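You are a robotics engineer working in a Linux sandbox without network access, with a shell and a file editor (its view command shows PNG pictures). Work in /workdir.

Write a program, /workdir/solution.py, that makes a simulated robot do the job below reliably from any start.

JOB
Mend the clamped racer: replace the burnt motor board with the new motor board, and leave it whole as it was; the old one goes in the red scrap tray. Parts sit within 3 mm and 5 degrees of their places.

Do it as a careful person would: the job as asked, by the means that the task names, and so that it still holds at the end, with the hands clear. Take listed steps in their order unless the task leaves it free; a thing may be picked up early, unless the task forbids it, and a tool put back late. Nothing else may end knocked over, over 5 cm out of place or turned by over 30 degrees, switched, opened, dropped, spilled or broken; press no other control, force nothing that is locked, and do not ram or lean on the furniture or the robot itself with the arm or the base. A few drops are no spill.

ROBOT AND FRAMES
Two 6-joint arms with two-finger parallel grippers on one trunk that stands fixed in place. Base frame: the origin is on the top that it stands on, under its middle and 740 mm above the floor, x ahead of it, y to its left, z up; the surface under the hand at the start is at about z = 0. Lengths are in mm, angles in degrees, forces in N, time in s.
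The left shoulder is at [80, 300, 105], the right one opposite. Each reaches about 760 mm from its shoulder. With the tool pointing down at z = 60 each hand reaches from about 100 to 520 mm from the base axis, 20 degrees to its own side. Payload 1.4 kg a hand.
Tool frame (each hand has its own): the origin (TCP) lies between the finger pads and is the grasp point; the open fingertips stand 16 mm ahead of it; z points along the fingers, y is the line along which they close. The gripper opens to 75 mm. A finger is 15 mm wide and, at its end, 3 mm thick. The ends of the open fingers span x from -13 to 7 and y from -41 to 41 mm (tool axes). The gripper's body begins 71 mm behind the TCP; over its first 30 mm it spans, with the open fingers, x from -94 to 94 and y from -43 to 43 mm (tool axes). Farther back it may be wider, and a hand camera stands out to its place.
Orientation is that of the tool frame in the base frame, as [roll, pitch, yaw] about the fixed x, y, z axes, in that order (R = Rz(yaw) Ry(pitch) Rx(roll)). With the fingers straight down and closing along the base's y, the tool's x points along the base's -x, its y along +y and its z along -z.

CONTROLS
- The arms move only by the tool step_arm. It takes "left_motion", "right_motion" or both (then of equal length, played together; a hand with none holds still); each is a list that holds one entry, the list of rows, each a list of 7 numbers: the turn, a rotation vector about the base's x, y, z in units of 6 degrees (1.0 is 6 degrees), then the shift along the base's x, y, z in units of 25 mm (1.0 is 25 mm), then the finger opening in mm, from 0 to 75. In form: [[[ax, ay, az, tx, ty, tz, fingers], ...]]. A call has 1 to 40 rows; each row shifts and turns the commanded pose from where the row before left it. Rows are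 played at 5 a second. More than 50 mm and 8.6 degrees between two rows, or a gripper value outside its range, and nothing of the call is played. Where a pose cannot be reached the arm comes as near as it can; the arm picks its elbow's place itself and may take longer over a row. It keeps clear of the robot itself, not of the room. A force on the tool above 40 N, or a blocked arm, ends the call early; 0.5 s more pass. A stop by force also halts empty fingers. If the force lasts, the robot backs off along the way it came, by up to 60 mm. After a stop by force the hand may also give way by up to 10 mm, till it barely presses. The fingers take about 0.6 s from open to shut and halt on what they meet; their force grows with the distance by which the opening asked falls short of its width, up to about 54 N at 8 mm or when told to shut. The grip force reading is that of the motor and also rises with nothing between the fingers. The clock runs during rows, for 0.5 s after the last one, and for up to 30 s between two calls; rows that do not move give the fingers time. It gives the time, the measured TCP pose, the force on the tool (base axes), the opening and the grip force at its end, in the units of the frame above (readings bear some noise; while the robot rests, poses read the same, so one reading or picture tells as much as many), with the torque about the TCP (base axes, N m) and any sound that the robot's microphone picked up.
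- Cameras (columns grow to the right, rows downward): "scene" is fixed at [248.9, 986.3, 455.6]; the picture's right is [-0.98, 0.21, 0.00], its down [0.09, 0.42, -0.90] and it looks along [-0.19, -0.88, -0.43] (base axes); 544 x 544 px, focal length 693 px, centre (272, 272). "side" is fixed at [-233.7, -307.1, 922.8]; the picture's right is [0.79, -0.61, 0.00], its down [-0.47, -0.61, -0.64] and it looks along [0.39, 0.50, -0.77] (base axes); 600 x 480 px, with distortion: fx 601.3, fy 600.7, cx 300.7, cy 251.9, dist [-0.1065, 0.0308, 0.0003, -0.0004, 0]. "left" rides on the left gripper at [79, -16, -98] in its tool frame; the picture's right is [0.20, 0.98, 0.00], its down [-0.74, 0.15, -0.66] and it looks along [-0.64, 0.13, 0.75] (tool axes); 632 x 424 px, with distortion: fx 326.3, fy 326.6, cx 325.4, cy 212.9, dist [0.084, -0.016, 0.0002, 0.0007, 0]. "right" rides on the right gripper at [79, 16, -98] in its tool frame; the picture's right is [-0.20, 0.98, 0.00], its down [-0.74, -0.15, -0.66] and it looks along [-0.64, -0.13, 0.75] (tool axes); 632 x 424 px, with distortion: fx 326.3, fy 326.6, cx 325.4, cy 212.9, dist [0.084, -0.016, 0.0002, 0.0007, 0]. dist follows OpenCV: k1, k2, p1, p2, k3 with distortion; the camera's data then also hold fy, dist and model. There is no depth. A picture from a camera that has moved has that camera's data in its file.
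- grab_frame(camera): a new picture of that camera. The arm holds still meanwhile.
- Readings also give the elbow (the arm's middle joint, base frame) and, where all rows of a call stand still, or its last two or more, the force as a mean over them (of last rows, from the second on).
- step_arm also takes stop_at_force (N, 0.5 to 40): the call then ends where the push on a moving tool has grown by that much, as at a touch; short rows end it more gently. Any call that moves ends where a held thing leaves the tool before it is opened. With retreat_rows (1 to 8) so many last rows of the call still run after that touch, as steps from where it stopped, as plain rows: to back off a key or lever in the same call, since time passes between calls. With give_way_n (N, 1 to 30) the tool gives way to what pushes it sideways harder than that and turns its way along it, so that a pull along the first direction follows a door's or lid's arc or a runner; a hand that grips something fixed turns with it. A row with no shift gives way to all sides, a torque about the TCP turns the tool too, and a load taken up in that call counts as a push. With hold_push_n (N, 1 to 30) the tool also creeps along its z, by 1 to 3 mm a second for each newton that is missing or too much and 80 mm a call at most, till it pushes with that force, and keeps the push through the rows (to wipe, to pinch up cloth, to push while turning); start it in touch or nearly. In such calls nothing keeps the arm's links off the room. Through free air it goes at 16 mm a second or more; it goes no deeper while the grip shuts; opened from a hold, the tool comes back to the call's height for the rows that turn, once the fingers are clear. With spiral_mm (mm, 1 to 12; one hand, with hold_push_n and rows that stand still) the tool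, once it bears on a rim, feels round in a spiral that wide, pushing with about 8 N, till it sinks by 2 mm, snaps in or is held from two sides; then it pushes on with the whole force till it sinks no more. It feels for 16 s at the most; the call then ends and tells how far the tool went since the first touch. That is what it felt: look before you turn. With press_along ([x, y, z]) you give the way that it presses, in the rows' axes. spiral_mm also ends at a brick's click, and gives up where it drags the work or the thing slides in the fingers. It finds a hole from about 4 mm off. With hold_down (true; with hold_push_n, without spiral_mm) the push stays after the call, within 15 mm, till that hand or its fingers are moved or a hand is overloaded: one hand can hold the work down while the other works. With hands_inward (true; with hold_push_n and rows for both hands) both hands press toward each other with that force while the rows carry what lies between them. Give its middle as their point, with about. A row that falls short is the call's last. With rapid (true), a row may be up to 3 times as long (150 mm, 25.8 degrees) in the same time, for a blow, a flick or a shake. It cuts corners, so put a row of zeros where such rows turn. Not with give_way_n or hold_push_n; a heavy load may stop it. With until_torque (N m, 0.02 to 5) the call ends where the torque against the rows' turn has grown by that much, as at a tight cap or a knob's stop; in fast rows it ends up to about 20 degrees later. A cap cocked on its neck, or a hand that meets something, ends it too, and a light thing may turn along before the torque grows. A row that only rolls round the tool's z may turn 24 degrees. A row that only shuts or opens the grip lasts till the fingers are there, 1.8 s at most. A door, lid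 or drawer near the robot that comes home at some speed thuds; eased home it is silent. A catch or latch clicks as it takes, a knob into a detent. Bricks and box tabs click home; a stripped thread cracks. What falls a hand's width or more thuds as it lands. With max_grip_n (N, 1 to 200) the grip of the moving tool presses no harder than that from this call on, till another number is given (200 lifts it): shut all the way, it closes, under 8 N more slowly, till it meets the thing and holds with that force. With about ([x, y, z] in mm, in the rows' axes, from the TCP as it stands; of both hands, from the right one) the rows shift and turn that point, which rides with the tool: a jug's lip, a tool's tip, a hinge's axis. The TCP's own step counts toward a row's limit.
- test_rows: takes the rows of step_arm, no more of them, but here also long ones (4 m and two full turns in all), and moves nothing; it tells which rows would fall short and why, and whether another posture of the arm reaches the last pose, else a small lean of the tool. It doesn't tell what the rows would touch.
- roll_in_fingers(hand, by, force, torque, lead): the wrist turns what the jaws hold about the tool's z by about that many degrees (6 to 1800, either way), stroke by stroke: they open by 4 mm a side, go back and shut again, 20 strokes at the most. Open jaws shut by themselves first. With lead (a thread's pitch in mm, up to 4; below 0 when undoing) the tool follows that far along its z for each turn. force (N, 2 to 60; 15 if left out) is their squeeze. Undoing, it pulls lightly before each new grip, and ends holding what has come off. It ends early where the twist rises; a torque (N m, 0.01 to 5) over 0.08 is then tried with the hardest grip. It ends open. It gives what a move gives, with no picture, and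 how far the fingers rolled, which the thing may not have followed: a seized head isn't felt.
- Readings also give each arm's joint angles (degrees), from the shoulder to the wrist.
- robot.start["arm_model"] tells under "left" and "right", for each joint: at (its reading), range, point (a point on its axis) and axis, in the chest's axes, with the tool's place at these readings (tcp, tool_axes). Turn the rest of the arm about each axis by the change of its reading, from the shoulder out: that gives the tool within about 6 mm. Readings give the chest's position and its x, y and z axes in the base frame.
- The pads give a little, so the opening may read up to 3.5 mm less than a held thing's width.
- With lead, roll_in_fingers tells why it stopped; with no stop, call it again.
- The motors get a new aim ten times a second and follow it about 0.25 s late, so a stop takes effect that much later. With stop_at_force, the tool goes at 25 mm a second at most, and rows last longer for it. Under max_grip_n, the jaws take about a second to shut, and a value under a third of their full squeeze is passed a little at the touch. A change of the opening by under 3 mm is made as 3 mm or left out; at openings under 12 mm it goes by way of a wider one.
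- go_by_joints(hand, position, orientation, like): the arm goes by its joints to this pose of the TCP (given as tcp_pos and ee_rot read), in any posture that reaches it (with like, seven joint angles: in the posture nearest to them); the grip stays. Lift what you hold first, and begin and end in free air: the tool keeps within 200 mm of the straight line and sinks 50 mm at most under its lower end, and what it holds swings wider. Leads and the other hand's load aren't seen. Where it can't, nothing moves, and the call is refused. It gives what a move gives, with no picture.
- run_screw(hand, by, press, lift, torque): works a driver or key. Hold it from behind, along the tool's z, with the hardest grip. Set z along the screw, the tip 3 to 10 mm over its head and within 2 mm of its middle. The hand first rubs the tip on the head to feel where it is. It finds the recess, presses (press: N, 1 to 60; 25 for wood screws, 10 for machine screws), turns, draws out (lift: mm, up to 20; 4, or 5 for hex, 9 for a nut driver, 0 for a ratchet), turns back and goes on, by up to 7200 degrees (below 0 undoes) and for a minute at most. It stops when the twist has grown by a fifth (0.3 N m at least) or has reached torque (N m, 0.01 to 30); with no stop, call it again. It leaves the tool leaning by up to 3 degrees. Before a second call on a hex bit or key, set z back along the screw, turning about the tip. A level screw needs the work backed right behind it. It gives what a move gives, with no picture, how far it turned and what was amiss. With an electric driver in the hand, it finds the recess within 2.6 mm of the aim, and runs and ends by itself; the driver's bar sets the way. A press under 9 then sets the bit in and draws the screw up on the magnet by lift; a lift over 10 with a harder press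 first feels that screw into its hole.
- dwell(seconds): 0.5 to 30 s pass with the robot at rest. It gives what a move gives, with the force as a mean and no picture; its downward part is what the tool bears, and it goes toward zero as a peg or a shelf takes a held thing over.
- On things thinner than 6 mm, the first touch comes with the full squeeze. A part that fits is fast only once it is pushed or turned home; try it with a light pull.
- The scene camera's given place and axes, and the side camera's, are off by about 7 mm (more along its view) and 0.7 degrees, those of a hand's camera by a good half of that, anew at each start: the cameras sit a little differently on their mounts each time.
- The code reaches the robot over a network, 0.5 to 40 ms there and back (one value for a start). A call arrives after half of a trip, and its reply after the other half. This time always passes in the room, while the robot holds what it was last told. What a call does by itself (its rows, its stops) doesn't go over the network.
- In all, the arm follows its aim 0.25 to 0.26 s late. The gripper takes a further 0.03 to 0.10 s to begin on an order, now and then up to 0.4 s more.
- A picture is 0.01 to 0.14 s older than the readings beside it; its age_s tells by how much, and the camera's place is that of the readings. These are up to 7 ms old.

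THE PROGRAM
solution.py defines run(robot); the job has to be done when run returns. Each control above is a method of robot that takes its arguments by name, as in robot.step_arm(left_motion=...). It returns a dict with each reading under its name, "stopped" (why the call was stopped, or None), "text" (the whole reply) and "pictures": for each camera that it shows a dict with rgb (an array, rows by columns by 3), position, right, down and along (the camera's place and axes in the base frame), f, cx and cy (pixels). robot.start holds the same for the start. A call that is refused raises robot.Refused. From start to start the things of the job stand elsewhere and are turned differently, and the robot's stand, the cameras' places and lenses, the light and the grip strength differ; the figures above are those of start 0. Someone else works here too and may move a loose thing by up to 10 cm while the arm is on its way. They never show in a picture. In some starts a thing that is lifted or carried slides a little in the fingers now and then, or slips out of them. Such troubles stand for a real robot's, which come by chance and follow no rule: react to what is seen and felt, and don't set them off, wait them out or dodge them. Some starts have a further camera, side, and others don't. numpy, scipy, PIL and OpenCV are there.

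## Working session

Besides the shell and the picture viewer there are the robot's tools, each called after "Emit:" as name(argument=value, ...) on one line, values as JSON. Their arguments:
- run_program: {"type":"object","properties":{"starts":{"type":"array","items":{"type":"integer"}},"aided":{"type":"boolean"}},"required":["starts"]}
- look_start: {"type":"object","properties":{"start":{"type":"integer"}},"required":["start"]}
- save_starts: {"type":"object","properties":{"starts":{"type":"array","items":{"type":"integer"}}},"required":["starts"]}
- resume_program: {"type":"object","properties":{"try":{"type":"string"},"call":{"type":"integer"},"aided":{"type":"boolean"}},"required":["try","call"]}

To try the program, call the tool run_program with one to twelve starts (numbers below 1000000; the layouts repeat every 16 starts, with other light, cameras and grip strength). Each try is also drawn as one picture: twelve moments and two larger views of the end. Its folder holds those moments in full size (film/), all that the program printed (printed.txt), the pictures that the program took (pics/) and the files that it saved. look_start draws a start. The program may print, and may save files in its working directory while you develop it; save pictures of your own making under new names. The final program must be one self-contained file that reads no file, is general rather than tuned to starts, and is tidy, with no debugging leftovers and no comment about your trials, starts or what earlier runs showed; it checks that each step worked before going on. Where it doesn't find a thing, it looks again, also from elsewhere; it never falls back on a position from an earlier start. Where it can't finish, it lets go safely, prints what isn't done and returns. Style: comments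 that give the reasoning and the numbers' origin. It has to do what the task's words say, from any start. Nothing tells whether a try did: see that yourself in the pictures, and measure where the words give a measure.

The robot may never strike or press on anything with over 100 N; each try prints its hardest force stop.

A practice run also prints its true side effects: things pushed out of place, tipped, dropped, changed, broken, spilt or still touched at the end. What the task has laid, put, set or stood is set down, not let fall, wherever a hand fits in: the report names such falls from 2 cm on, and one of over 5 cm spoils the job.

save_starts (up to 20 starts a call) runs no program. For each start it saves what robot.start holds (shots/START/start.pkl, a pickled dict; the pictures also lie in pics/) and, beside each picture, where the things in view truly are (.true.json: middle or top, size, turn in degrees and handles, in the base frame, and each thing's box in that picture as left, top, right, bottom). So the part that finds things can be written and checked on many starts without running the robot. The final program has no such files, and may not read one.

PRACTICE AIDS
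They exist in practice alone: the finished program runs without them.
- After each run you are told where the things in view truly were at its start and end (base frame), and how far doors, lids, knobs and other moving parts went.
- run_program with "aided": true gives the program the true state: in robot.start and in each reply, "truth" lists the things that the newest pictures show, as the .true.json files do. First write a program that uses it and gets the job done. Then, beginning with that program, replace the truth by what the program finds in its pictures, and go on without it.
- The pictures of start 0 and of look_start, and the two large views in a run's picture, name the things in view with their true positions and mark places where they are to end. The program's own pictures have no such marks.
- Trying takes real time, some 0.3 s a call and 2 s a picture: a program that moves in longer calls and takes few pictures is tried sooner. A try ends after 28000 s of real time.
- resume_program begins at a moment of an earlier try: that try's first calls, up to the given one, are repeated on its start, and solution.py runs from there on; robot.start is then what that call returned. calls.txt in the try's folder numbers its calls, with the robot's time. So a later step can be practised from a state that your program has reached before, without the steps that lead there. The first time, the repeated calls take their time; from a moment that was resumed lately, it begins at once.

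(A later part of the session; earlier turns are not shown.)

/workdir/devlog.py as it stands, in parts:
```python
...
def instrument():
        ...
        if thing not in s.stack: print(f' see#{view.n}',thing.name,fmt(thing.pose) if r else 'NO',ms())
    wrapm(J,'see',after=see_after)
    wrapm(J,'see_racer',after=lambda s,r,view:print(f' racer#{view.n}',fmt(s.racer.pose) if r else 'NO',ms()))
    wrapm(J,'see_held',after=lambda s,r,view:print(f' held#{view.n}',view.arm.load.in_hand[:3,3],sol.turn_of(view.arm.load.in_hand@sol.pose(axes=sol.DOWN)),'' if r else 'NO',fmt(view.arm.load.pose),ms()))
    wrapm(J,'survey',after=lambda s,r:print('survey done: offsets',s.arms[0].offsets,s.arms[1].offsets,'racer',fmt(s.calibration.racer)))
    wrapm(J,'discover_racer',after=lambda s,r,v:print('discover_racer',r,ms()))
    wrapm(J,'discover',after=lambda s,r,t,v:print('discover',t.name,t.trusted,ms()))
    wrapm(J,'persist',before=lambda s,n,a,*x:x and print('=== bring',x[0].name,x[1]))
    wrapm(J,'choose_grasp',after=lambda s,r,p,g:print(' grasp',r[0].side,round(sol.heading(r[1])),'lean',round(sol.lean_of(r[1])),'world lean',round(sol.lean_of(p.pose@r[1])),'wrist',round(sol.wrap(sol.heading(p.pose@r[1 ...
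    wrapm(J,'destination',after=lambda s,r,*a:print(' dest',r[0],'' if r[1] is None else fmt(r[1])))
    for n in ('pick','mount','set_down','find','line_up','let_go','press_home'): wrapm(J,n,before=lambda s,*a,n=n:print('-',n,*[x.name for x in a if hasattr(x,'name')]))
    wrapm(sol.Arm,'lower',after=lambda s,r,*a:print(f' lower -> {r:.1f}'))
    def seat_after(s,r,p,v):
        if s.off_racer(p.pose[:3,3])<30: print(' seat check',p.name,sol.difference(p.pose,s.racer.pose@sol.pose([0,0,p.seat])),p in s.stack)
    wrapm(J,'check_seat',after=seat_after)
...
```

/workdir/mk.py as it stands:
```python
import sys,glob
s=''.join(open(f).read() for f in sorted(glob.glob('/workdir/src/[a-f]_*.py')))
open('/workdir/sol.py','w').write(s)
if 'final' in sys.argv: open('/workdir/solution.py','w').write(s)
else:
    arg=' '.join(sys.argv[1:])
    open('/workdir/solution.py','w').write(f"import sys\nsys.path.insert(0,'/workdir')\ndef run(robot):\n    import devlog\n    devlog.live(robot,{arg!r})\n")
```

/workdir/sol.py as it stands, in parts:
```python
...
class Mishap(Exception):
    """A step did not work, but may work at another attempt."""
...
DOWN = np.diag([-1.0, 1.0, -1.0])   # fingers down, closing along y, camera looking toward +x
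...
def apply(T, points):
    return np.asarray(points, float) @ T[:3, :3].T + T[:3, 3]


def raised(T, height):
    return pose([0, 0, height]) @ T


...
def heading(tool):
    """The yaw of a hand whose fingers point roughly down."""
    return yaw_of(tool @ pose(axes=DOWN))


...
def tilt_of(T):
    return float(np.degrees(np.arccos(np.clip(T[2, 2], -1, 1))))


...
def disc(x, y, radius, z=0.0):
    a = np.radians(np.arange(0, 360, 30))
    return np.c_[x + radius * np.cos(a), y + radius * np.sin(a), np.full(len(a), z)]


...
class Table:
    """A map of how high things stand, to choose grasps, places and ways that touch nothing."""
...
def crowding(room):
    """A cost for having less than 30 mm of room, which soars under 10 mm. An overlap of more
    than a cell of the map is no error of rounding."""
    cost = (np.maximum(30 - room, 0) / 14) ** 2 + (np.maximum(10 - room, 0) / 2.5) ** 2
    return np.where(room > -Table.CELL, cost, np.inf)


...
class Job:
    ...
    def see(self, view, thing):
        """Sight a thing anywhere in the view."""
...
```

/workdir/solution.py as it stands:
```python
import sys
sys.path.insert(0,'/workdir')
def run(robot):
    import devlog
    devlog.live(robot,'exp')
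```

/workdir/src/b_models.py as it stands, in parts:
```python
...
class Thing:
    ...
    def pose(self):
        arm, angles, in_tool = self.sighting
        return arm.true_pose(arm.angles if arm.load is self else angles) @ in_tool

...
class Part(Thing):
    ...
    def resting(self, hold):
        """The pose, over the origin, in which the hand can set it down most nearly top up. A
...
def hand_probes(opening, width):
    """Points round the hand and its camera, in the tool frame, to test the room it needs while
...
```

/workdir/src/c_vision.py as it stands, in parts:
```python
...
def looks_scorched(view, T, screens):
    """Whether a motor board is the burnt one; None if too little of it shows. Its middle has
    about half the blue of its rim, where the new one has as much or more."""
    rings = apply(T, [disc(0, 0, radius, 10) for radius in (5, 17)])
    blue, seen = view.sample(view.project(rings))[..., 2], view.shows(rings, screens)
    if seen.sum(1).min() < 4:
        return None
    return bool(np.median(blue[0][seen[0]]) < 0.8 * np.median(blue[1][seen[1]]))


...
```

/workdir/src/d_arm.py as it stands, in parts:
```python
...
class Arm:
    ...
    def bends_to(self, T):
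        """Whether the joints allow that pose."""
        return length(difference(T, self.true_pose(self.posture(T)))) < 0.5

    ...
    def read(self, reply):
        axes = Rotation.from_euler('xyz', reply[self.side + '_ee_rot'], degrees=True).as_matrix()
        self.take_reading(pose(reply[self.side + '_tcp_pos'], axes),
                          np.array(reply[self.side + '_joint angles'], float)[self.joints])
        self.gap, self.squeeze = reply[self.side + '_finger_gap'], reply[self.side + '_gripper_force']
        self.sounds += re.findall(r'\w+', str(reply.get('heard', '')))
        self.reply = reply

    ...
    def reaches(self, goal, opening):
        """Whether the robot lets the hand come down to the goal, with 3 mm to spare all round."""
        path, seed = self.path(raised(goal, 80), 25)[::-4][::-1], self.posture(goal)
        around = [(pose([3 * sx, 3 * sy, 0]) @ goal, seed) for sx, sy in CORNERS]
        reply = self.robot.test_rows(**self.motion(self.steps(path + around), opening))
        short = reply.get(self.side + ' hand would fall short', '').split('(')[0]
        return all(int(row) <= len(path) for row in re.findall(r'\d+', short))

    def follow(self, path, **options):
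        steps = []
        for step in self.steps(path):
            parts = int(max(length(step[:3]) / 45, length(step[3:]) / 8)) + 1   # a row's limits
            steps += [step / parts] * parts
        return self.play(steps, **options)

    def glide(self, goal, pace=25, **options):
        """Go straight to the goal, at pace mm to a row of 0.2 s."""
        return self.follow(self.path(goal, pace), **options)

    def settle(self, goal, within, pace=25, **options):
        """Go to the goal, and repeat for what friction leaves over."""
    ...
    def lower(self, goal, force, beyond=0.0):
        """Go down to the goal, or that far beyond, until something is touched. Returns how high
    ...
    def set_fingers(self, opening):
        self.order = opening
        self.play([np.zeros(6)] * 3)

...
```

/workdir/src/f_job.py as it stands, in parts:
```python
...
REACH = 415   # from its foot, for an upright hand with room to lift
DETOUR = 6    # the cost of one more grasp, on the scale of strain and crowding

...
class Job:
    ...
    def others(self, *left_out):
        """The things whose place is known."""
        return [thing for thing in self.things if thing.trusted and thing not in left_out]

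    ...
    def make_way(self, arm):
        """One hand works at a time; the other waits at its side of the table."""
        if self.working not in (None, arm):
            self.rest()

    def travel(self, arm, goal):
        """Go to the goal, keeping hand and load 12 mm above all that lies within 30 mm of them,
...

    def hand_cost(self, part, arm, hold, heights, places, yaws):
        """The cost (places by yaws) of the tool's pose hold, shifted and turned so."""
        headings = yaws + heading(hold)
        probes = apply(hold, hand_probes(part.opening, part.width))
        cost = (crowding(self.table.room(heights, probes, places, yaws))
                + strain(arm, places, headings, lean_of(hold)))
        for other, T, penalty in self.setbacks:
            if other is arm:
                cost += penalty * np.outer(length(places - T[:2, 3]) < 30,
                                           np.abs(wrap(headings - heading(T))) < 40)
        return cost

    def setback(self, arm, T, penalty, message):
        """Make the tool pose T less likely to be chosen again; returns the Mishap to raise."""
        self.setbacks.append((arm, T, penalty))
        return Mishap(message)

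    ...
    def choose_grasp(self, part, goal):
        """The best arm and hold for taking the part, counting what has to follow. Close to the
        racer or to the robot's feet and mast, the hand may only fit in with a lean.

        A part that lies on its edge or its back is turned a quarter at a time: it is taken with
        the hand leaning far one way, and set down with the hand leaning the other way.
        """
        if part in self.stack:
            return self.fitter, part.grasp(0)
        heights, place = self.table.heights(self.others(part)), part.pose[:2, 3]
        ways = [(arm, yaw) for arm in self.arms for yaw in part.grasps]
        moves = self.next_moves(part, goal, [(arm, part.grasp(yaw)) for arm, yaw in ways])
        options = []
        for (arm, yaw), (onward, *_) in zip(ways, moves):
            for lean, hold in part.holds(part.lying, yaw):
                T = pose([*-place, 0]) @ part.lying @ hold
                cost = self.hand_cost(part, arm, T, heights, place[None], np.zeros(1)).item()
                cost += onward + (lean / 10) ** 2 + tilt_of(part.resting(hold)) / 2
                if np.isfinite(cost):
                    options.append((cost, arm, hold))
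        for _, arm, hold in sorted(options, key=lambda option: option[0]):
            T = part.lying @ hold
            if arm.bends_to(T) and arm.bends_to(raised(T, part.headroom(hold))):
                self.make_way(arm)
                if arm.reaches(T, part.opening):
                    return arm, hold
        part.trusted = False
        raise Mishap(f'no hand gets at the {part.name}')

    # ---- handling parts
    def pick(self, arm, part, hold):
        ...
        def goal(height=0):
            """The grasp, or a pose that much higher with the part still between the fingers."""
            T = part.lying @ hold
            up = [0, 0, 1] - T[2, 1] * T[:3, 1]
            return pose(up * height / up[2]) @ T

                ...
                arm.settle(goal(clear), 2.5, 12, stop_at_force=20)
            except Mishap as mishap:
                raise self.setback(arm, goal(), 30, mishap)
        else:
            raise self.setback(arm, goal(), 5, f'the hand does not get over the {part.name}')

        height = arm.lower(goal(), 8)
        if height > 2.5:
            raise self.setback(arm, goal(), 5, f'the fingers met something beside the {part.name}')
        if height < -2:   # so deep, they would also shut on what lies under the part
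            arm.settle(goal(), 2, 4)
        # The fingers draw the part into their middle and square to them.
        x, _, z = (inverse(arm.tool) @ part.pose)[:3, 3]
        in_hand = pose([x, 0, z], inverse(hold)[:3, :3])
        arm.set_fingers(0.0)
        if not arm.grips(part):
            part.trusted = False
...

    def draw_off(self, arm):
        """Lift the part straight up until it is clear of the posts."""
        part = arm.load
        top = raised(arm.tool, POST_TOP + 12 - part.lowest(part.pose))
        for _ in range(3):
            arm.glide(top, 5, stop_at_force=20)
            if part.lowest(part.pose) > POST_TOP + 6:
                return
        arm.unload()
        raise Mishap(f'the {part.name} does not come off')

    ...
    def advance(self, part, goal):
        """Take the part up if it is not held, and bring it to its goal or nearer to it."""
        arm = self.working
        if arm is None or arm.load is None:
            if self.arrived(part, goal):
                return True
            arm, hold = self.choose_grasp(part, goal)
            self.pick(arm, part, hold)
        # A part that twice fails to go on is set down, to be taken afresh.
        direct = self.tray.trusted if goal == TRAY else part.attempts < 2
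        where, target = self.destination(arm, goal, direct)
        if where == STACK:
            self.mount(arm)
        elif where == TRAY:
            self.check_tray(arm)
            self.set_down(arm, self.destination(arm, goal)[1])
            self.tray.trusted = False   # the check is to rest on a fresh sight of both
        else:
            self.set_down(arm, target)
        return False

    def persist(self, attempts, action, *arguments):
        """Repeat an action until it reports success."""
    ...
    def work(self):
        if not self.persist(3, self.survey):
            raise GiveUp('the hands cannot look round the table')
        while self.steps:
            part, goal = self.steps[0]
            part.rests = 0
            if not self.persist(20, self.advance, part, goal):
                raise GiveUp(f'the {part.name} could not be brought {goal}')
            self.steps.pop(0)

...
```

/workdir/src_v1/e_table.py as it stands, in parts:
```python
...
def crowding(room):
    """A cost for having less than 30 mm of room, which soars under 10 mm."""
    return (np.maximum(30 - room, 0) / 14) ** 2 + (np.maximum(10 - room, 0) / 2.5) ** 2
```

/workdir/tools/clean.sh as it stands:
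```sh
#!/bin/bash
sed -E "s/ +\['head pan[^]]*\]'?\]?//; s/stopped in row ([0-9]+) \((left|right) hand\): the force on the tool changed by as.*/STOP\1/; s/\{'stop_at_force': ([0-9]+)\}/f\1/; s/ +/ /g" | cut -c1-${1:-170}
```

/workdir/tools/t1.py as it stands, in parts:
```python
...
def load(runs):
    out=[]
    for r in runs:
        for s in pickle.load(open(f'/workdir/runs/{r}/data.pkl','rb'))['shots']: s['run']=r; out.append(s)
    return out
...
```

```bash
cd /workdir; cat > /tmp/e.py <<'EOF'
from tools.ed import *
sub(E,'''    """A cost for having less than 30 mm of room, which soars under 10 mm. An overlap of more
    than a cell of the map is no error of rounding."""
    cost = (np.maximum(30 - room, 0) / 14) ** 2 + (np.maximum(10 - room, 0) / 2.5) ** 2
    return np.where(room > -Table.CELL, cost, np.inf)
''','''    """A cost for having less than 30 mm of room, which soars under 10 mm."""
    return (np.maximum(30 - room, 0) / 14) ** 2 + (np.maximum(10 - room, 0) / 2.5) ** 2
''')
sub(F,"DETOUR = 6   ","HOPELESS = 42   # the crowding of a hand that overlaps something by more than a cell of the map\nDETOUR = 6   ")
sub(F,'''    def hand_cost(self, part, arm, hold, heights, places, yaws):
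        """The cost (places by yaws) of the tool's pose hold, shifted and turned so."""
        headings = yaws + heading(hold)
        probes = apply(hold, hand_probes(part.opening, part.width))
''','''    def hand_cost(self, part, arm, hold, heights, places, yaws):
        """The cost (places by yaws) of the tool's pose hold, shifted and turned so, with the
        fingers round that part or, with none, shut."""
        headings = yaws + heading(hold)
        probes = apply(hold, hand_probes(part.opening, part.width) if part else hand_probes(0, 0))
''')
sub(F,"""                cost += onward + (lean / 10) ** 2 + tilt_of(part.resting(hold)) / 2
                if np.isfinite(cost):
                    options.append((cost, arm, hold))
""","""                if cost < HOPELESS:
                    cost += onward + (lean / 10) ** 2 + tilt_of(part.resting(hold)) / 2
                    options.append((cost, arm, hold))
""")
sub(F,"""        part.trusted = False
        raise Mishap(f'no hand gets at the {part.name}')
""","""        return None
""")
sub(F,'''"""The best arm and hold for taking the part, counting what has to follow. Close to the
        racer or to the robot's feet and mast, the hand may only fit in with a lean.
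''','''"""The best arm and hold for taking the part, if any, counting what has to follow. Close
        to the racer or to the robot's feet and mast, the hand may only fit in with a lean.
''')
sub(F,"raise self.setback(arm, goal(), 5, f'the fingers met","raise self.setback(arm, goal(), 15, f'the fingers met")
sub(F,"    def draw_off(self, arm):",'''    def drag(self, part):
        """Where no grasp fits, set the shut fingertips on the part and draw it into the open.
        One that stands on edge is drawn toward its underside, so that it tips over top up."""
        heights, T = self.table.heights(self.others(part)), part.pose
        middle, normal, corners = apply(T, part.middle), T[:2, 2], apply(T, part.corners)
        shifts, yaws = disc(0, 0, 45)[:, :2], np.arange(0, 360, 15)
        starts = middle[:2] + 0.2 * (shifts - np.outer(shifts @ normal, normal))   # its open side
        room = sum(self.table.room(heights, corners, share * shifts, [0]) for share in (0.4, 1))
        hold = pose([0, 0, corners[:, 2].max() + 16], DOWN)
        costs = np.array([sum(self.hand_cost(None, arm, hold, heights, places, yaws)
                              for places in (starts, starts + shifts)) for arm in self.arms])
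        costs += 0.2 * (shifts @ normal)[:, None] - room / 4
        index, row, column = np.unravel_index(np.argmin(costs), costs.shape)
        arm, top = self.arms[index], pose([*starts[row], 0], yaw=yaws[column]) @ hold
        part.trusted, part.fallen = False, True
        self.make_way(arm)
        if not (arm.bends_to(top) and arm.reaches(top, 0)):
            raise self.setback(arm, top, 50, f'no hand gets at the {part.name}')
        arm.order = 0.0
        self.travel(arm, raised(top, 40))
        arm.lower(raised(top, middle[2] - corners[:, 2].max()), 4, 5)
        # Under the drag the soft arm stays about a third behind its command.
        arm.glide(pose([*1.4 * shifts[row], 0]) @ arm.tool, 4, hold_push_n=3)
        arm.settle(raised(arm.tool, 80), 8, 12)
        arm.set_fingers(part.opening)
        self.setbacks.append((arm, top, 10))

    def draw_off(self, arm):''')
sub(F,"""            arm, hold = self.choose_grasp(part, goal)
            self.pick(arm, part, hold)
""","""            grasp = self.choose_grasp(part, goal)
            if grasp is None:
                self.drag(part)
                return False
            arm, hold = grasp
            self.pick(arm, part, hold)
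""")
sub(F,"self.persist(20, self.advance","self.persist(30, self.advance")
s=open('/workdir/devlog.py').read()
s=s.replace("after=lambda s,r,p,g:print(' grasp',r[0].side","after=lambda s,r,p,g:r and print(' grasp',r[0].side").replace("for n in ('pick','mount'","for n in ('drag','pick','mount'")
open('/workdir/devlog.py','w').write(s)
EOF
python - < /tmp/e.py; python mk.py drops; cat > tools/after.sh <<'EOF'
#!/bin/bash
# after.sh batch start... : what followed the injected drop
b=$1; shift
for s in "$@"; do echo "##### $s"; sed -n '/^INJECTED/,$p' runs/${b}_start$s/log.txt | grep -E '^(INJ|===| grasp| dest|Done|Stopped|- drag|Trace|.*Error| see)|trying again' | sed -E 's/ \(.*//; s/ +/ /g; s/; trying again/!/; s/(burnt|new) motor board|flight controller|canopy/./; s/\.[0-9]//g; s/world lean/wl/' | awk '/^===/{exit} /^ see.* NO/{n++; next} {if(n)print " NO x" n; n=0; print}' | head -${N:-25} | tr '\n' '|'; echo; done
EOF
chmod +x tools/after.sh; python - <<'EOF'
import json
p=json.load(open('/workdir/drops.json')); p['109']=[3,'U',80]; json.dump(p,open('/workdir/drops.json','w'))
EOF
python devlog.py 030_start101 -q | tail -5 | cut -c1-200
```

```text
 see#51 canopy [192.9 208.4  34.9] yaw -60.1 tilt 178.3 (0.73/79 0.73/79 0.69/70 0.70/69 0.64/51 0.90/69 0.68/46 0.48/40 0.92/68 0.78/55 0.71/70 0.92/69 0.70/76 0.94/73 0.70/75 0.93/79 0.67/68 0.93/79
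- drag canopy
TAPE DIVERGES at 52 step_arm test_rows ['left_motion'] ['left_motion']
end of tape
calls 51 pics 18 MB 220 cpu 21.5 offsets [0.  0.5 0.1 3.1 1.5 3.1] [-0.  -0.4 -0.2 -0.5  1.  -0.3]
```

Emit:
run_program(starts=[101,103,104,105,106,107,108,109,115])

```text
start 101: the program ran to its end; ended at 556 s after 312 calls; force stops 0; side effects: none; picture: runs/032_start101/film.png
truly, at the start (base frame, mm): new motor board middle [126.0, -192.0, 5.0], turned -30.0 degrees; drone canopy middle [247.0, 60.0, 58.0], turned -90.0 degrees; red scrap tray top [250.0, 350.0, 4.0], turned -90.0 degrees; scrap tray middle [250.0, 350.0, 13.0], turned -90.0 degrees; leaflet middle [505.0, 179.0, 133.0], turned -86.0 degrees; glue gun middle [615.0, -460.0, 18.0], turned -86.0 degrees; duct tape middle [615.0, 580.0, 24.0], turned -94.0 degrees
truly, at the end (base frame, mm): new motor board middle [126.0, -192.0, 5.0], turned -30.0 degrees; flight controller middle [255.0, 60.0, 59.0], turned -90.0 degrees; drone canopy middle [251.0, 538.0, 35.0], turned -105.0 degrees; burnt motor board middle [255.0, 60.0, 49.0], turned -90.0 degrees; red scrap tray top [250.0, 350.0, 4.0], turned -90.0 degrees; scrap tray middle [250.0, 350.0, 13.0], turned -90.0 degrees; leaflet middle [505.0, 179.0, 133.0], turned -86.0 degrees; glue gun middle [615.0, -460.0, 18.0], turned -86.0 degrees
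erwise than planned for; trying again
the canopy lies otherwise than planned for; trying again
Stopped: the canopy could not be brought on the table.
Not done: canopy on the table; flight controller on the table; burnt motor board in the tray; new mo

start 103: the program ran to its end; ended at 297 s after 153 calls; force stops 0; side effects: none; picture: runs/032_start103/film.png
truly, at the start (base frame, mm): new motor board middle [161.0, -100.0, 5.0], turned 120.0 degrees; drone canopy middle [247.0, 60.0, 58.0], turned -90.0 degrees; red scrap tray top [250.0, 350.0, 4.0], turned -90.0 degrees; scrap tray middle [250.0, 350.0, 13.0], turned -90.0 degrees; glue gun middle [615.0, -460.0, 18.0], turned -86.0 degrees; leaflet middle [499.0, 65.0, 133.0], turned -76.0 degrees
truly, at the end (base frame, mm): new motor board middle [161.0, -100.0, 5.0], turned 120.0 degrees; flight controller middle [255.0, 60.0, 59.0], turned -90.0 degrees; drone canopy middle [258.0, 199.0, 35.0], turned 76.0 degrees; burnt motor board middle [255.0, 60.0, 49.0], turned -90.0 degrees; red scrap tray top [250.0, 350.0, 4.0], turned -90.0 degrees; scrap tray middle [250.0, 350.0, 13.0], turned -90.0 degrees; leaflet middle [499.0, 65.0, 133.0], turned -76.0 degrees; glue gun middle [615.0, -460.0, 18.0], turned -86.0 degrees
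ng again
something lies where the canopy was to go; trying again
the canopy left the fingers; trying again
Stopped: the canopy is nowhere to be seen.
Not done: canopy on the table; flight controller on the table; burnt motor board in the tray; new mo

start 104: the program ran to its end; ended at 350 s after 215 calls; force stops 0; side effects: none; picture: runs/032_start104/film.png
truly, at the start (base frame, mm): new motor board middle [242.0, -216.0, 5.0], turned 87.0 degrees; drone canopy middle [247.0, 60.0, 58.0], turned -90.0 degrees; red scrap tray top [250.0, 350.0, 4.0], turned -90.0 degrees; scrap tray middle [250.0, 350.0, 13.0], turned -90.0 degrees; leaflet middle [580.0, 153.0, 133.0], turned -98.0 degrees; glue gun middle [615.0, -460.0, 18.0], turned -86.0 degrees; duct tape middle [615.0, 580.0, 24.0], turned -94.0 degrees
truly, at the end (base frame, mm): new motor board middle [255.0, 60.0, 49.0], turned -90.0 degrees; drone canopy middle [247.0, 60.0, 58.0], turned -90.0 degrees; burnt motor board middle [249.0, 351.0, 9.0], turned -90.0 degrees; red scrap tray top [250.0, 350.0, 4.0], turned -90.0 degrees; scrap tray middle [250.0, 350.0, 13.0], turned -90.0 degrees; leaflet middle [580.0, 153.0, 133.0], turned -98.0 degrees; glue gun middle [615.0, -460.0, 18.0], turned -86.0 degrees
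the flight controller left the fingers; trying again
the canopy lies otherwise than planned for; trying again
Done: the new motor board is in the racer, the burnt one in the tray.

start 105: the program ran to its end; ended at 346 s after 211 calls; force stops 0; side effects: none; picture: runs/032_start105/film.png
truly, at the start (base frame, mm): new motor board middle [174.0, -63.0, 5.0], turned 50.0 degrees; drone canopy middle [197.0, 60.0, 58.0], turned -90.0 degrees; red scrap tray top [200.0, 350.0, 4.0], turned -90.0 degrees; scrap tray middle [200.0, 350.0, 13.0], turned -90.0 degrees; glue gun middle [565.0, -460.0, 18.0], turned -86.0 degrees; leaflet middle [492.0, 44.0, 133.0], turned -97.0 degrees; duct tape middle [565.0, 580.0, 24.0], turned -94.0 degrees
truly, at the end (base frame, mm): new motor board middle [205.0, 60.0, 49.0], turned -90.0 degrees; drone canopy middle [197.0, 60.0, 58.0], turned -90.0 degrees; burnt motor board middle [195.0, 362.0, 9.0], turned -105.0 degrees; red scrap tray top [200.0, 350.0, 4.0], turned -90.0 degrees; scrap tray middle [200.0, 350.0, 13.0], turned -90.0 degrees; leaflet middle [492.0, 44.0, 133.0], turned -97.0 degrees; glue gun middle [565.0, -460.0, 18.0], turned -86.0 degrees; duct tape middle [565.0, 580.0, 24.0], turned -94.0 degrees
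the flight controller left the fingers; trying again
something lies where the flight controller was to go; trying again
Done: the new motor board is in the racer, the burnt one in the tray.

start 106: the program ran to its end; ended at 274 s after 181 calls; force stops 0; side effects: none; picture: runs/032_start106/film.png
truly, at the start (base frame, mm): new motor board middle [140.0, -126.0, 5.0], turned -166.0 degrees; drone canopy middle [247.0, 160.0, 58.0], turned -90.0 degrees; red scrap tray top [250.0, 450.0, 4.0], turned -90.0 degrees; leaflet middle [519.0, 266.0, 133.0], turned -107.0 degrees; scrap tray middle [250.0, 450.0, 13.0], turned -90.0 degrees; glue gun middle [615.0, -360.0, 18.0], turned -86.0 degrees
truly, at the end (base frame, mm): new motor board middle [255.0, 160.0, 49.0], turned -90.0 degrees; drone canopy middle [247.0, 160.0, 58.0], turned -90.0 degrees; burnt motor board middle [247.0, 450.0, 9.0], turned 0.0 degrees; red scrap tray top [250.0, 450.0, 4.0], turned -90.0 degrees; scrap tray middle [250.0, 450.0, 13.0], turned -90.0 degrees; leaflet middle [519.0, 266.0, 133.0], turned -107.0 degrees; glue gun middle [615.0, -360.0, 18.0], turned -86.0 degrees
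the burnt motor board left the fingers; trying again
Done: the new motor board is in the racer, the burnt one in the tray.

start 107: the program ran to its end; ended at 596 s after 342 calls; force stops 0; side effects: none; picture: runs/032_start107/film.png
truly, at the start (base frame, mm): new motor board middle [237.0, -88.0, 5.0], turned -28.0 degrees; drone canopy middle [197.0, 60.0, 58.0], turned -90.0 degrees; red scrap tray top [200.0, 350.0, 4.0], turned -90.0 degrees; scrap tray middle [200.0, 350.0, 13.0], turned -90.0 degrees; leaflet middle [524.0, -74.0, 133.0], turned -83.0 degrees; glue gun middle [565.0, -460.0, 18.0], turned -86.0 degrees; duct tape middle [565.0, 580.0, 24.0], turned -94.0 degrees
truly, at the end (base frame, mm): new motor board middle [205.0, 60.0, 49.0], turned -90.0 degrees; drone canopy middle [197.0, 60.0, 58.0], turned -89.0 degrees; burnt motor board middle [194.0, 364.0, 9.0], turned 89.0 degrees; red scrap tray top [200.0, 350.0, 4.0], turned -90.0 degrees; scrap tray middle [200.0, 350.0, 13.0], turned -90.0 degrees; leaflet middle [524.0, -74.0, 133.0], turned -83.0 degrees; glue gun middle [565.0, -460.0, 18.0], turned -86.0 degrees; duct tape middle [565.0, 580.0, 24.0], turned -94.0 degrees
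gain
the new motor board is not where it was; trying again
the new motor board is not where it was; trying again
the flight controller lies otherwise than planned for; trying again
Done: the new motor board is in the racer, the burnt one in the tray.

start 108: the program ran to its end; ended at 269 s after 170 calls; force stops 0; side effects: mend burnt was dropped, not set down; picture: runs/032_start108/film.png
truly, at the start (base frame, mm): new motor board middle [234.0, -234.0, 5.0], turned 115.0 degrees; drone canopy middle [247.0, 60.0, 58.0], turned -90.0 degrees; red scrap tray top [250.0, 350.0, 4.0], turned -90.0 degrees; scrap tray middle [250.0, 350.0, 13.0], turned -90.0 degrees; leaflet middle [458.0, 20.0, 133.0], turned -102.0 degrees; glue gun middle [615.0, -460.0, 18.0], turned -86.0 degrees; duct tape middle [615.0, 580.0, 24.0], turned -94.0 degrees
truly, at the end (base frame, mm): new motor board middle [255.0, 60.0, 49.0], turned -90.0 degrees; drone canopy middle [247.0, 60.0, 58.0], turned -89.0 degrees; burnt motor board middle [236.0, 394.0, 9.0], turned -97.0 degrees; red scrap tray top [250.0, 351.0, 4.0], turned -90.0 degrees; scrap tray middle [250.0, 351.0, 13.0], turned -90.0 degrees; leaflet middle [458.0, 20.0, 133.0], turned -102.0 degrees; glue gun middle [615.0, -460.0, 18.0], turned -86.0 degrees
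the burnt motor board left the fingers; trying again
Done: the new motor board is in the racer, the burnt one in the tray.

start 109: the program ran to its end; ended at 639 s after 358 calls; force stops 0; side effects: none; picture: runs/032_start109/film.png
truly, at the start (base frame, mm): new motor board middle [348.0, -209.0, 5.0], turned -127.0 degrees; drone canopy middle [247.0, 60.0, 58.0], turned -90.0 degrees; red scrap tray top [250.0, 350.0, 4.0], turned -90.0 degrees; scrap tray middle [250.0, 350.0, 13.0], turned -90.0 degrees; leaflet middle [542.0, 80.0, 133.0], turned -78.0 degrees; glue gun middle [615.0, -460.0, 18.0], turned -86.0 degrees; duct tape middle [615.0, 580.0, 24.0], turned -94.0 degrees
truly, at the end (base frame, mm): new motor board middle [255.0, 61.0, 49.0], turned -90.0 degrees; drone canopy middle [247.0, 60.0, 58.0], turned -90.0 degrees; burnt motor board middle [246.0, 351.0, 9.0], turned -90.0 degrees; red scrap tray top [250.0, 350.0, 4.0], turned -90.0 degrees; scrap tray middle [250.0, 350.0, 13.0], turned -90.0 degrees; leaflet middle [542.0, 80.0, 133.0], turned -78.0 degrees; glue gun middle [615.0, -460.0, 18.0], turned -86.0 degrees
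 again
the new motor board is not where it was; trying again
the new motor board is not where it was; trying again
the new motor board lies otherwise than planned for; trying again
Done: the new motor board is in the racer, the burnt one in the tray.

start 115: the program ran to its end; ended at 761 s after 480 calls; force stops 0; side effects: none; picture: runs/032_start115/film.png
truly, at the start (base frame, mm): new motor board middle [244.0, -164.0, 5.0], turned 82.0 degrees; drone canopy middle [197.0, 60.0, 58.0], turned -90.0 degrees; red scrap tray top [200.0, 350.0, 4.0], turned -90.0 degrees; leaflet middle [499.0, 157.0, 133.0], turned -109.0 degrees; scrap tray middle [200.0, 350.0, 13.0], turned -90.0 degrees; glue gun middle [565.0, -460.0, 18.0], turned -86.0 degrees; duct tape middle [565.0, 580.0, 24.0], turned -94.0 degrees
truly, at the end (base frame, mm): new motor board middle [205.0, 60.0, 49.0], turned -90.0 degrees; drone canopy middle [197.0, 60.0, 58.0], turned -90.0 degrees; burnt motor board middle [198.0, 362.0, 9.0], turned -105.0 degrees; red scrap tray top [200.0, 350.0, 4.0], turned -90.0 degrees; scrap tray middle [200.0, 350.0, 13.0], turned -90.0 degrees; leaflet middle [499.0, 157.0, 133.0], turned -109.0 degrees; glue gun middle [565.0, -460.0, 18.0], turned -86.0 degrees; duct tape middle [565.0, 580.0, 24.0], turned -94.0 degrees
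ing again
the canopy lies otherwise than planned for; trying again
the canopy lies otherwise than planned for; trying again
the canopy lies otherwise than planned for; trying again
Done: the new motor board is in the racer, the burnt one in the tray.
```

```bash
cd /workdir; N=40 tools/after.sh 032 101 103 104 105 106 107 108 109 115
```

```text
##### 101
INJECTED . [6, 'S', 25] height 79|the . left the fingers!| see#42 . [251 166 35] yaw -120 tilt 176| grasp left 0 lean 24 wl -21 wrist 95 rest 180| see#45 . [253 166 35] yaw -30 tilt 179|the . lies otherwise than planned for!| grasp left 180 lean 32 wl -32 wrist 5 rest 94| see#49 . [252 164 36] yaw -30 tilt 179| see#52 . [252. 164. 37] yaw -30 tilt 178| dest on the table [190. 540 29] yaw 0 tilt 94|the left hand does not fit where the . was to go!| dest on the table [141 528 29] yaw 15 tilt 94|the left hand does not fit where the . was to go!| dest on the table [190. 572 29] yaw 0 tilt 94|the left hand does not fit where the . was to go!| dest on the table [ 91 499 29] yaw -29 tilt 94| see#70 . [ 90 497 28] yaw -28 tilt 86| grasp left 180 lean -42 wl 44 wrist 69 rest 0| NO x1|the . is not where it was!| see#75 . [ 97 494 29] yaw -9 tilt 99| grasp left 0 lean -90 wl 9 wrist 71 rest 90| see#78 . [ 93 498 24] yaw -41 tilt 86|the . lies otherwise than planned for!| grasp left 180 lean -42 wl 44 wrist 69 rest 0| NO x1|the . is not where it was!| NO x1| see#86 . [ 93 499 24] yaw -119 tilt 86|- drag .| NO x2| see#99 . [ 84 485 24] yaw -39 tilt 86| grasp left 180 lean -42 wl 44 wrist 65 rest 0| see#102 . [ 86 481 26] yaw 58 tilt 89|the . lies otherwise than planned for!|- drag .| see#111 . [111 523 27. ] yaw 53 tilt 89|- drag .| NO x1| see#122 . [136 574 24] yaw -124 tilt 85|
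##### 103
INJECTED . [6, 'S', 70] height 78|the . left the fingers!| see#43 . [281 145 34] yaw 70 tilt 177|- drag .| see#52 . [285 196 34] yaw 70 tilt 179| grasp left 180 lean -8 wl 7 wrist 95 rest 180| see#55 . [283 195 34] yaw 70 tilt 178| see#58 . [283 195. 34] yaw 70 tilt 178| dest on the table [268. 220. 36.] yaw -44 tilt 180|something lies where the . was to go!| dest on the table [396. 412. 36.] yaw 45 tilt 180|something lies where the . was to go!| dest on the table [140. 44. 36.] yaw -44 tilt 180|the . left the fingers!| NO x26|Stopped: the . is nowhere to be seen.|
##### 104
INJECTED . [5, 'S', 12] height 79|the . left the fingers!| see#59 . [248 64 64] yaw 0 tilt 28| grasp left 0 lean -32 wl -3 wrist 52 rest 0| see#62 . [249 64 63] yaw 1 tilt 28| see#66 . [250 64 63] yaw 0 tilt 28| dest on the table [236. 508. 0.] yaw 15 tilt 0| see#78 . [237 510 2] yaw 15 tilt 1|
##### 105
INJECTED . [5, 'S', 35] height 79|the . left the fingers!| see#58 . [202 138 -0] yaw 179 tilt 0|
##### 106
INJECTED . [4, 'S', 20] height 83|the . left the fingers!| see#75 . [266 242 -1] yaw 0 tilt 0| grasp left 90 lean 0 wl 0 wrist 106 rest 0| see#79 . [266 242. -0] yaw 0 tilt 0| see#83 . [266 242 -0] yaw 0 tilt 2| dest in the tray [260 454 4. ] yaw -90 tilt 0| see#90 scrap tray [259 451 0] yaw -0 tilt 1| dest in the tray [259 451 4. ] yaw -90 tilt 0| see#97 scrap tray [258 452 0] yaw -0 tilt 1| see#98 . [255. 452 5] yaw -90 tilt 1|
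##### 107
INJECTED . [4, 'S', 70] height 87|the . left the fingers!| see#72 . [194 117 3] yaw -0 tilt 4|- drag .| see#81 . [202 134 -0] yaw -1 tilt 0| grasp left -90 lean -40 wl -40 wrist -42 rest 0| see#86 . [204. 132 1. ] yaw -1 tilt 1| NO x1|the . is not where it was!| see#90 . [204. 131 0] yaw -1 tilt 0| grasp left -90 lean -40 wl -40 wrist -42 rest 0| see#94 . [204 132 0] yaw -1 tilt 1| NO x1|the . is not where it was!| see#98 . [204 131 0] yaw -1 tilt 0| grasp left -90 lean -40 wl -40 wrist -42 rest 0| see#102 . [204. 131 0] yaw -1 tilt 1| NO x1|the . is not where it was!| see#106 . [205 132. 0] yaw -0 tilt 0|- drag .| see#116 . [179 172 -0] yaw -3 tilt 1| grasp left -90 lean -32 wl -33 wrist -46 rest 0| see#120 . [180 170 0. ] yaw -3 tilt 3| NO x1|the . is not where it was!| see#124 . [180. 172 0] yaw -3 tilt 1|- drag .| see#134 . [152 187 0] yaw -3 tilt 1|- drag .| see#146 . [132 178. 1] yaw -6 tilt 1|- drag .|no hand gets at the .!| see#151 . [133 178 0] yaw -6 tilt 0|- drag .|no hand gets at the .!| see#158 . [133 178 -0. ] yaw -6 tilt 0|- drag .|no hand gets at the .!| see#163 . [133 178 0] yaw -6 tilt 0|
##### 108
INJECTED . [4, 'T', 65] height 104|the . left the fingers!| see#73 . [239 401 3] yaw -6 tilt 0|
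##### 109
INJECTED . [3, 'U', 80] height 79|the . left the fingers!| see#116 . [311 -60 8] yaw -155 tilt 178| grasp left 0 lean 40 wl -39 wrist 80 rest 90| see#120 . [309 -61 12] yaw -154 tilt 178| see#123 . [306 -63. 12] yaw -155 tilt 178| see#127 . [307 -63. 13] yaw -155 tilt 178| dest on the table [193. 508. 21.] yaw 0 tilt 90|the left hand does not fit where the . was to go!| dest on the table [377 448 21. ] yaw 120 tilt 90| NO x1| see#142 . [385 439 17] yaw 30 tilt 88| grasp left 90 lean -42 wl 46 wrist 97 rest 4| NO x1|the . is not where it was!| NO x1| see#149 . [384 441 17] yaw 30 tilt 88| grasp left -90 lean 42 wl -47 wrist -84 rest 4| see#152 . [386 439 22] yaw 39 tilt 60|the . lies otherwise than planned for!| grasp left -90 lean -42 wl 18 wrist -73 rest 4| see#156 . [382 447 27] yaw -148 tilt 78|the . lies otherwise than planned for!| grasp left 90 lean -42 wl 36 wrist -80 rest 4| NO x1|the . is not where it was!| NO x2| see#166 . [384 441 20] yaw 111 tilt 91| grasp left 0 lean 42 wl -49 wrist -83 rest 4| NO x1|the . is not where it was!| NO x1| see#173 . [384 440 19] yaw 175 tilt 91| grasp left 180 lean -42 wl 49 wrist 95 rest 4| see#176 . [380 443 14] yaw 30 tilt 76|the . lies otherwise than planned for!| grasp left -90 lean -42 wl 35 wrist -83 rest 4| NO x1|the . is not where it was!| NO x2|
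##### 115
INJECTED . [1, 'S', 8] height 84|the . left the fingers!| see#169 . [170. 166 36] yaw 104 tilt 174|- drag .| see#177 . [201 209 35] yaw 112 tilt 179| grasp left 0 lean 0 wl 1 wrist -35 rest 180| see#180 . [199 209 35] yaw 112 tilt 179| see#183 . [199 209 36. ] yaw 112 tilt 178| dest on the table [332. 316. 36.] yaw -105 tilt 180| see#195 . [334 316 34] yaw -105 tilt 179| grasp left 0 lean -40 wl 41 wrist 72 rest 90| see#198 . [332. 314 35. ] yaw -105 tilt 179| see#201 . [331 313 35] yaw -105 tilt 179| dest on the table [311 330 27. ] yaw 74 tilt 90| see#212 . [311 334 26. ] yaw 73 tilt 89| grasp left 0 lean -90 wl -1 wrist 66 rest 90| see#215 . [309 334. 23] yaw -100 tilt 86|the . lies otherwise than planned for!| grasp left 0 lean 74 wl 19 wrist -114 rest 90| see#219 . [313 334 26] yaw -98 tilt 92|the . lies otherwise than planned for!| grasp left 0 lean -90 wl 3 wrist 66 rest 90| see#223 . [309. 333 23] yaw -100 tilt 86|the . lies otherwise than planned for!| grasp left 0 lean 74 wl 19 wrist -114 rest 90| see#227 . [313 334 26] yaw -95 tilt 92|the . lies otherwise than planned for!| grasp left 0 lean -90 wl 2 wrist 66 rest 90| see#231 . [309 334 23] yaw -100 tilt 86|the . lies otherwise than planned for!| grasp left 0 lean 66 wl 27 wrist -114 rest 90| see#235 . [313 335 27. ] yaw 163 tilt 88|the . lies otherwise than planned for!|- drag .| see#244 . [327. 391 35] yaw -105 tilt 179| grasp left 0 lean 0 wl 0 wrist 56 rest 180| see#247 . [326 391 33] yaw -104 tilt 179| see#249 . [326 390 33] yaw -104 tilt 179| dest on the table [332. 380. 36.] yaw -105 tilt 180| see#261 . [338 380 34] yaw -105 tilt 179|
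```

```bash
cd /workdir; grep -h "test left\|test right" runs/032_start10[19]/log.txt | cut -c1-150 | sed -E 's/^ +#[0-9]+ test//' | head -12; sed -n '/^INJECTED/,$p' runs/032_start103/log.txt | sed -n '/see#58/,/left the fingers/p' | tools/clean.sh 130; sed -n '/=== bring flight controller on the table/,/something lies/p' runs/032_start105/log.txt | tail -3 | cut -c1-100; grep -B14 "something lies" runs/032_start105/log.txt | tools/clean.sh 130
```

```text
 see#58 canopy [283.8 195. 34.5] yaw 70.7 tilt 178.0 (0.61/117 0.67/116 0.61/117 0.61/117 0.43/68 0.48/63 0.38/58 0.50/60 0.40/59 
 #59 t127.2 l n9 d[ 1. 0.6 -31.6] f8 p[267.8 194.8 30.6] F[ 1.3 -1.4 1. ] gap 72.2/0.2 
 lower -> 0.7
 #60 t128.5 l n3 d[0. 0. 0.] p[267.7 194.8 29.6] F[ 0. -0.6 0.7] gap 53.4/56.6 
 dest on the table [268. 220. 36.] yaw -44.4 tilt 180.0
- set_down
 #62 t131.7 l n3 d[ 0.4 -0.1 41.6] p[265.3 195.1 67.4] F[-0.5 0. -0.9] gap 52.6/56.6 
 #63 t136.2 l n20 d[-10.2 22.5 -1.7] p[259.4 215.1 68.2] F[0.1 0.7 0.7] gap 52.6/56.8 
 #64 t136.9 l n1 d[ -4.4 2.5 -12.4] p[254.5 218.2 60.4] F[ 2.2 -2.3 4.9] gap 52.6/57.3 
 #65 t138.0 l n11 d[ 0.2 -0.4 -41.3] f5 p[253.4 218.2 61. ] F[ 0.8 0.4 -0.6] gap 52.6/57.0 STOP3
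 #66 t139.1 l n11 d[ 1.3 -0.4 -41.9] f5 p[252.9 218.3 61. ] F[-0.8 -0.2 0.1] gap 52.6/56.7 STOP3
 lower -> 30.1
 held#67 [ 6.1 0. -6. ] [179.6 0. 12.6] NO [266.5 220.9 66.3] yaw -44.5 tilt 179.8 (0.32/36 0.32/36 0.32/36 0.32/36 0.32/36 0.51/7
 #68 t140.5 l n11 d[ 1.2 -0.7 -42.1] f5 p[252.9 218.4 61. ] F[-0.9 -0.4 0.5] gap 52.6/57.5 STOP3
 #69 t141.8 l n11 d[ 1.8 -0.6 -41.9] f5 p[252.9 218.5 61. ] F[-0.3 0.8 0.1] gap 52.6/57.0 STOP4
 lower -> 30.1
something lies where the canopy was to go; trying again
 #70 t143.3 l n5 d[ 0.4 -0.2 45.5] p[254.5 217.8 103.4] F[-0.4 0.4 -0.5] gap 52.6/57.0 
 dest on the table [396. 412. 36.] yaw 45.6 tilt 180.0
- set_down
 #72 t148.6 l n16 d[133.4 186. -37.9] p[387.8 402.3 68.6] F[-2.2 -2.5 -1.8] gap 52.6/57.0 
 #73 t149.3 l n1 d[ 0.1 1.5 -10.1] p[389.4 404.3 61.8] F[-0.8 -0.5 0.4] gap 52.6/56.9 
 #74 t150.6 l n11 d[ -1.8 -0.7 -40.2] f5 p[388.1 403.9 59.5] F[-0.5 -0.1 0.2] gap 52.6/56.5 STOP4
 #75 t152.0 l n10 d[ -0.5 -0.3 -37.9] f5 p[386.7 403.1 58.2] F[-1.5 -0.8 -0.8] gap 52.6/56.5 STOP4
 lower -> 24.5
 held#76 [ 6.1 0. -6. ] [179.6 0. 12.6] NO [394.4 410.9 60.7] yaw 45.8 tilt 179.2 (0.31/36 0.35/37 0.35/37 0.35/37 0.35/37 0.39/52
 #77 t153.6 l n10 d[ 1.4 1. -36.8] f5 p[386.2 403.4 58.5] F[-0.6 -0.1 -0.6] gap 52.6/56.4 STOP5
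 #78 t154.8 l n10 d[ 1.4 0.2 -36.9] f5 p[389.5 404.7 57.1] F[ 2.8 0.5 -0.1] gap 52.6/56.8 STOP3
 lower -> 23.6
something lies where the canopy was to go; trying again
 #79 t156.6 l n6 d[ 0.1 -0. 51.2] p[390. 404.7 101.6] F[3.7 1.2 1.4] gap 52.6/57.0 
 dest on the table [140. 44. 36.] yaw -44.4 tilt 180.0
- set_down
 #81 t161.7 l n19 d[-258.4 -352.2 -22.3] p[208.4 175.7 121.6] F[ 1.6 -1. 0.8] gap 2.0/57.3 stopped in row 15 (left hand): the held
the canopy left the fingers; trying again
  #135 t243.8 l n6 d[  2.   -1.9 -19.9] {'stop_at_force': 5} p[ 19.5 534.   25.9] F[-0.6 -0.3  0.4] 
 lower -> 7.8
something lies where the flight controller was to go; trying again
 #125 t226.0 l n3 d[0. 0. 0.] p[198.9 146.9 19.2] F[ 0.6 -0.2 0.8] gap 38.7/54.7 
 dest on the table [ 12. 540. 0.] yaw 59.9 tilt 0.0
- set_down
 #127 t228.1 l n5 d[-0.1 0.1 73.6] p[197.9 148.6 87.1] F[ 0.6 0. -2.1] gap 38.7/55.4 
 #128 t228.8 l n1 d[ 0.9 -1.6 5.7] p[199.6 147. 93.1] F[-0.5 0.5 -1.3] gap 38.7/55.3 
 #129 t237.2 l n39 d[-177.2 385.4 -42.2] p[ 23.9 529.8 52.3] F[-0.3 -1. -0.2] gap 38.7/55.1 
 #130 t237.9 l n1 d[-1.5 2.6 -8.4] p[ 22.8 534.1 48.8] F[ 0.3 -0.4 0.7] gap 38.7/54.7 
 #131 t240.0 l n11 d[ -0.4 -1.6 -41.6] f5 p[ 21.3 535. 26.3] F[1. 0.2 0.2] gap 38.7/54.7 STOP8
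 #132 t241.2 l n5 d[ 1.1 -2.5 -19.1] f5 p[ 21.5 535.8 26. ] F[-0.3 -0.5 -0.4] gap 38.7/54.9 STOP3
 lower -> 6.9
 held#133 [ 2.2 -0.1 20.8] [25.1 25.1 87.6] [ 10.7 545.4 8.6] yaw 60.0 tilt 1.1 (0.96/127)
 #134 t242.5 l n6 d[ 1.1 -5.2 -20.3] f5 p[ 20.3 534.3 26.1] F[-0.1 -1.3 0.1] gap 38.7/55.1 STOP4
 #135 t243.8 l n6 d[ 2. -1.9 -19.9] f5 p[ 19.5 534. 25.9] F[-0.6 -0.3 0.4] gap 38.7/55.1 STOP4
 lower -> 7.8
something lies where the flight controller was to go; trying again
```

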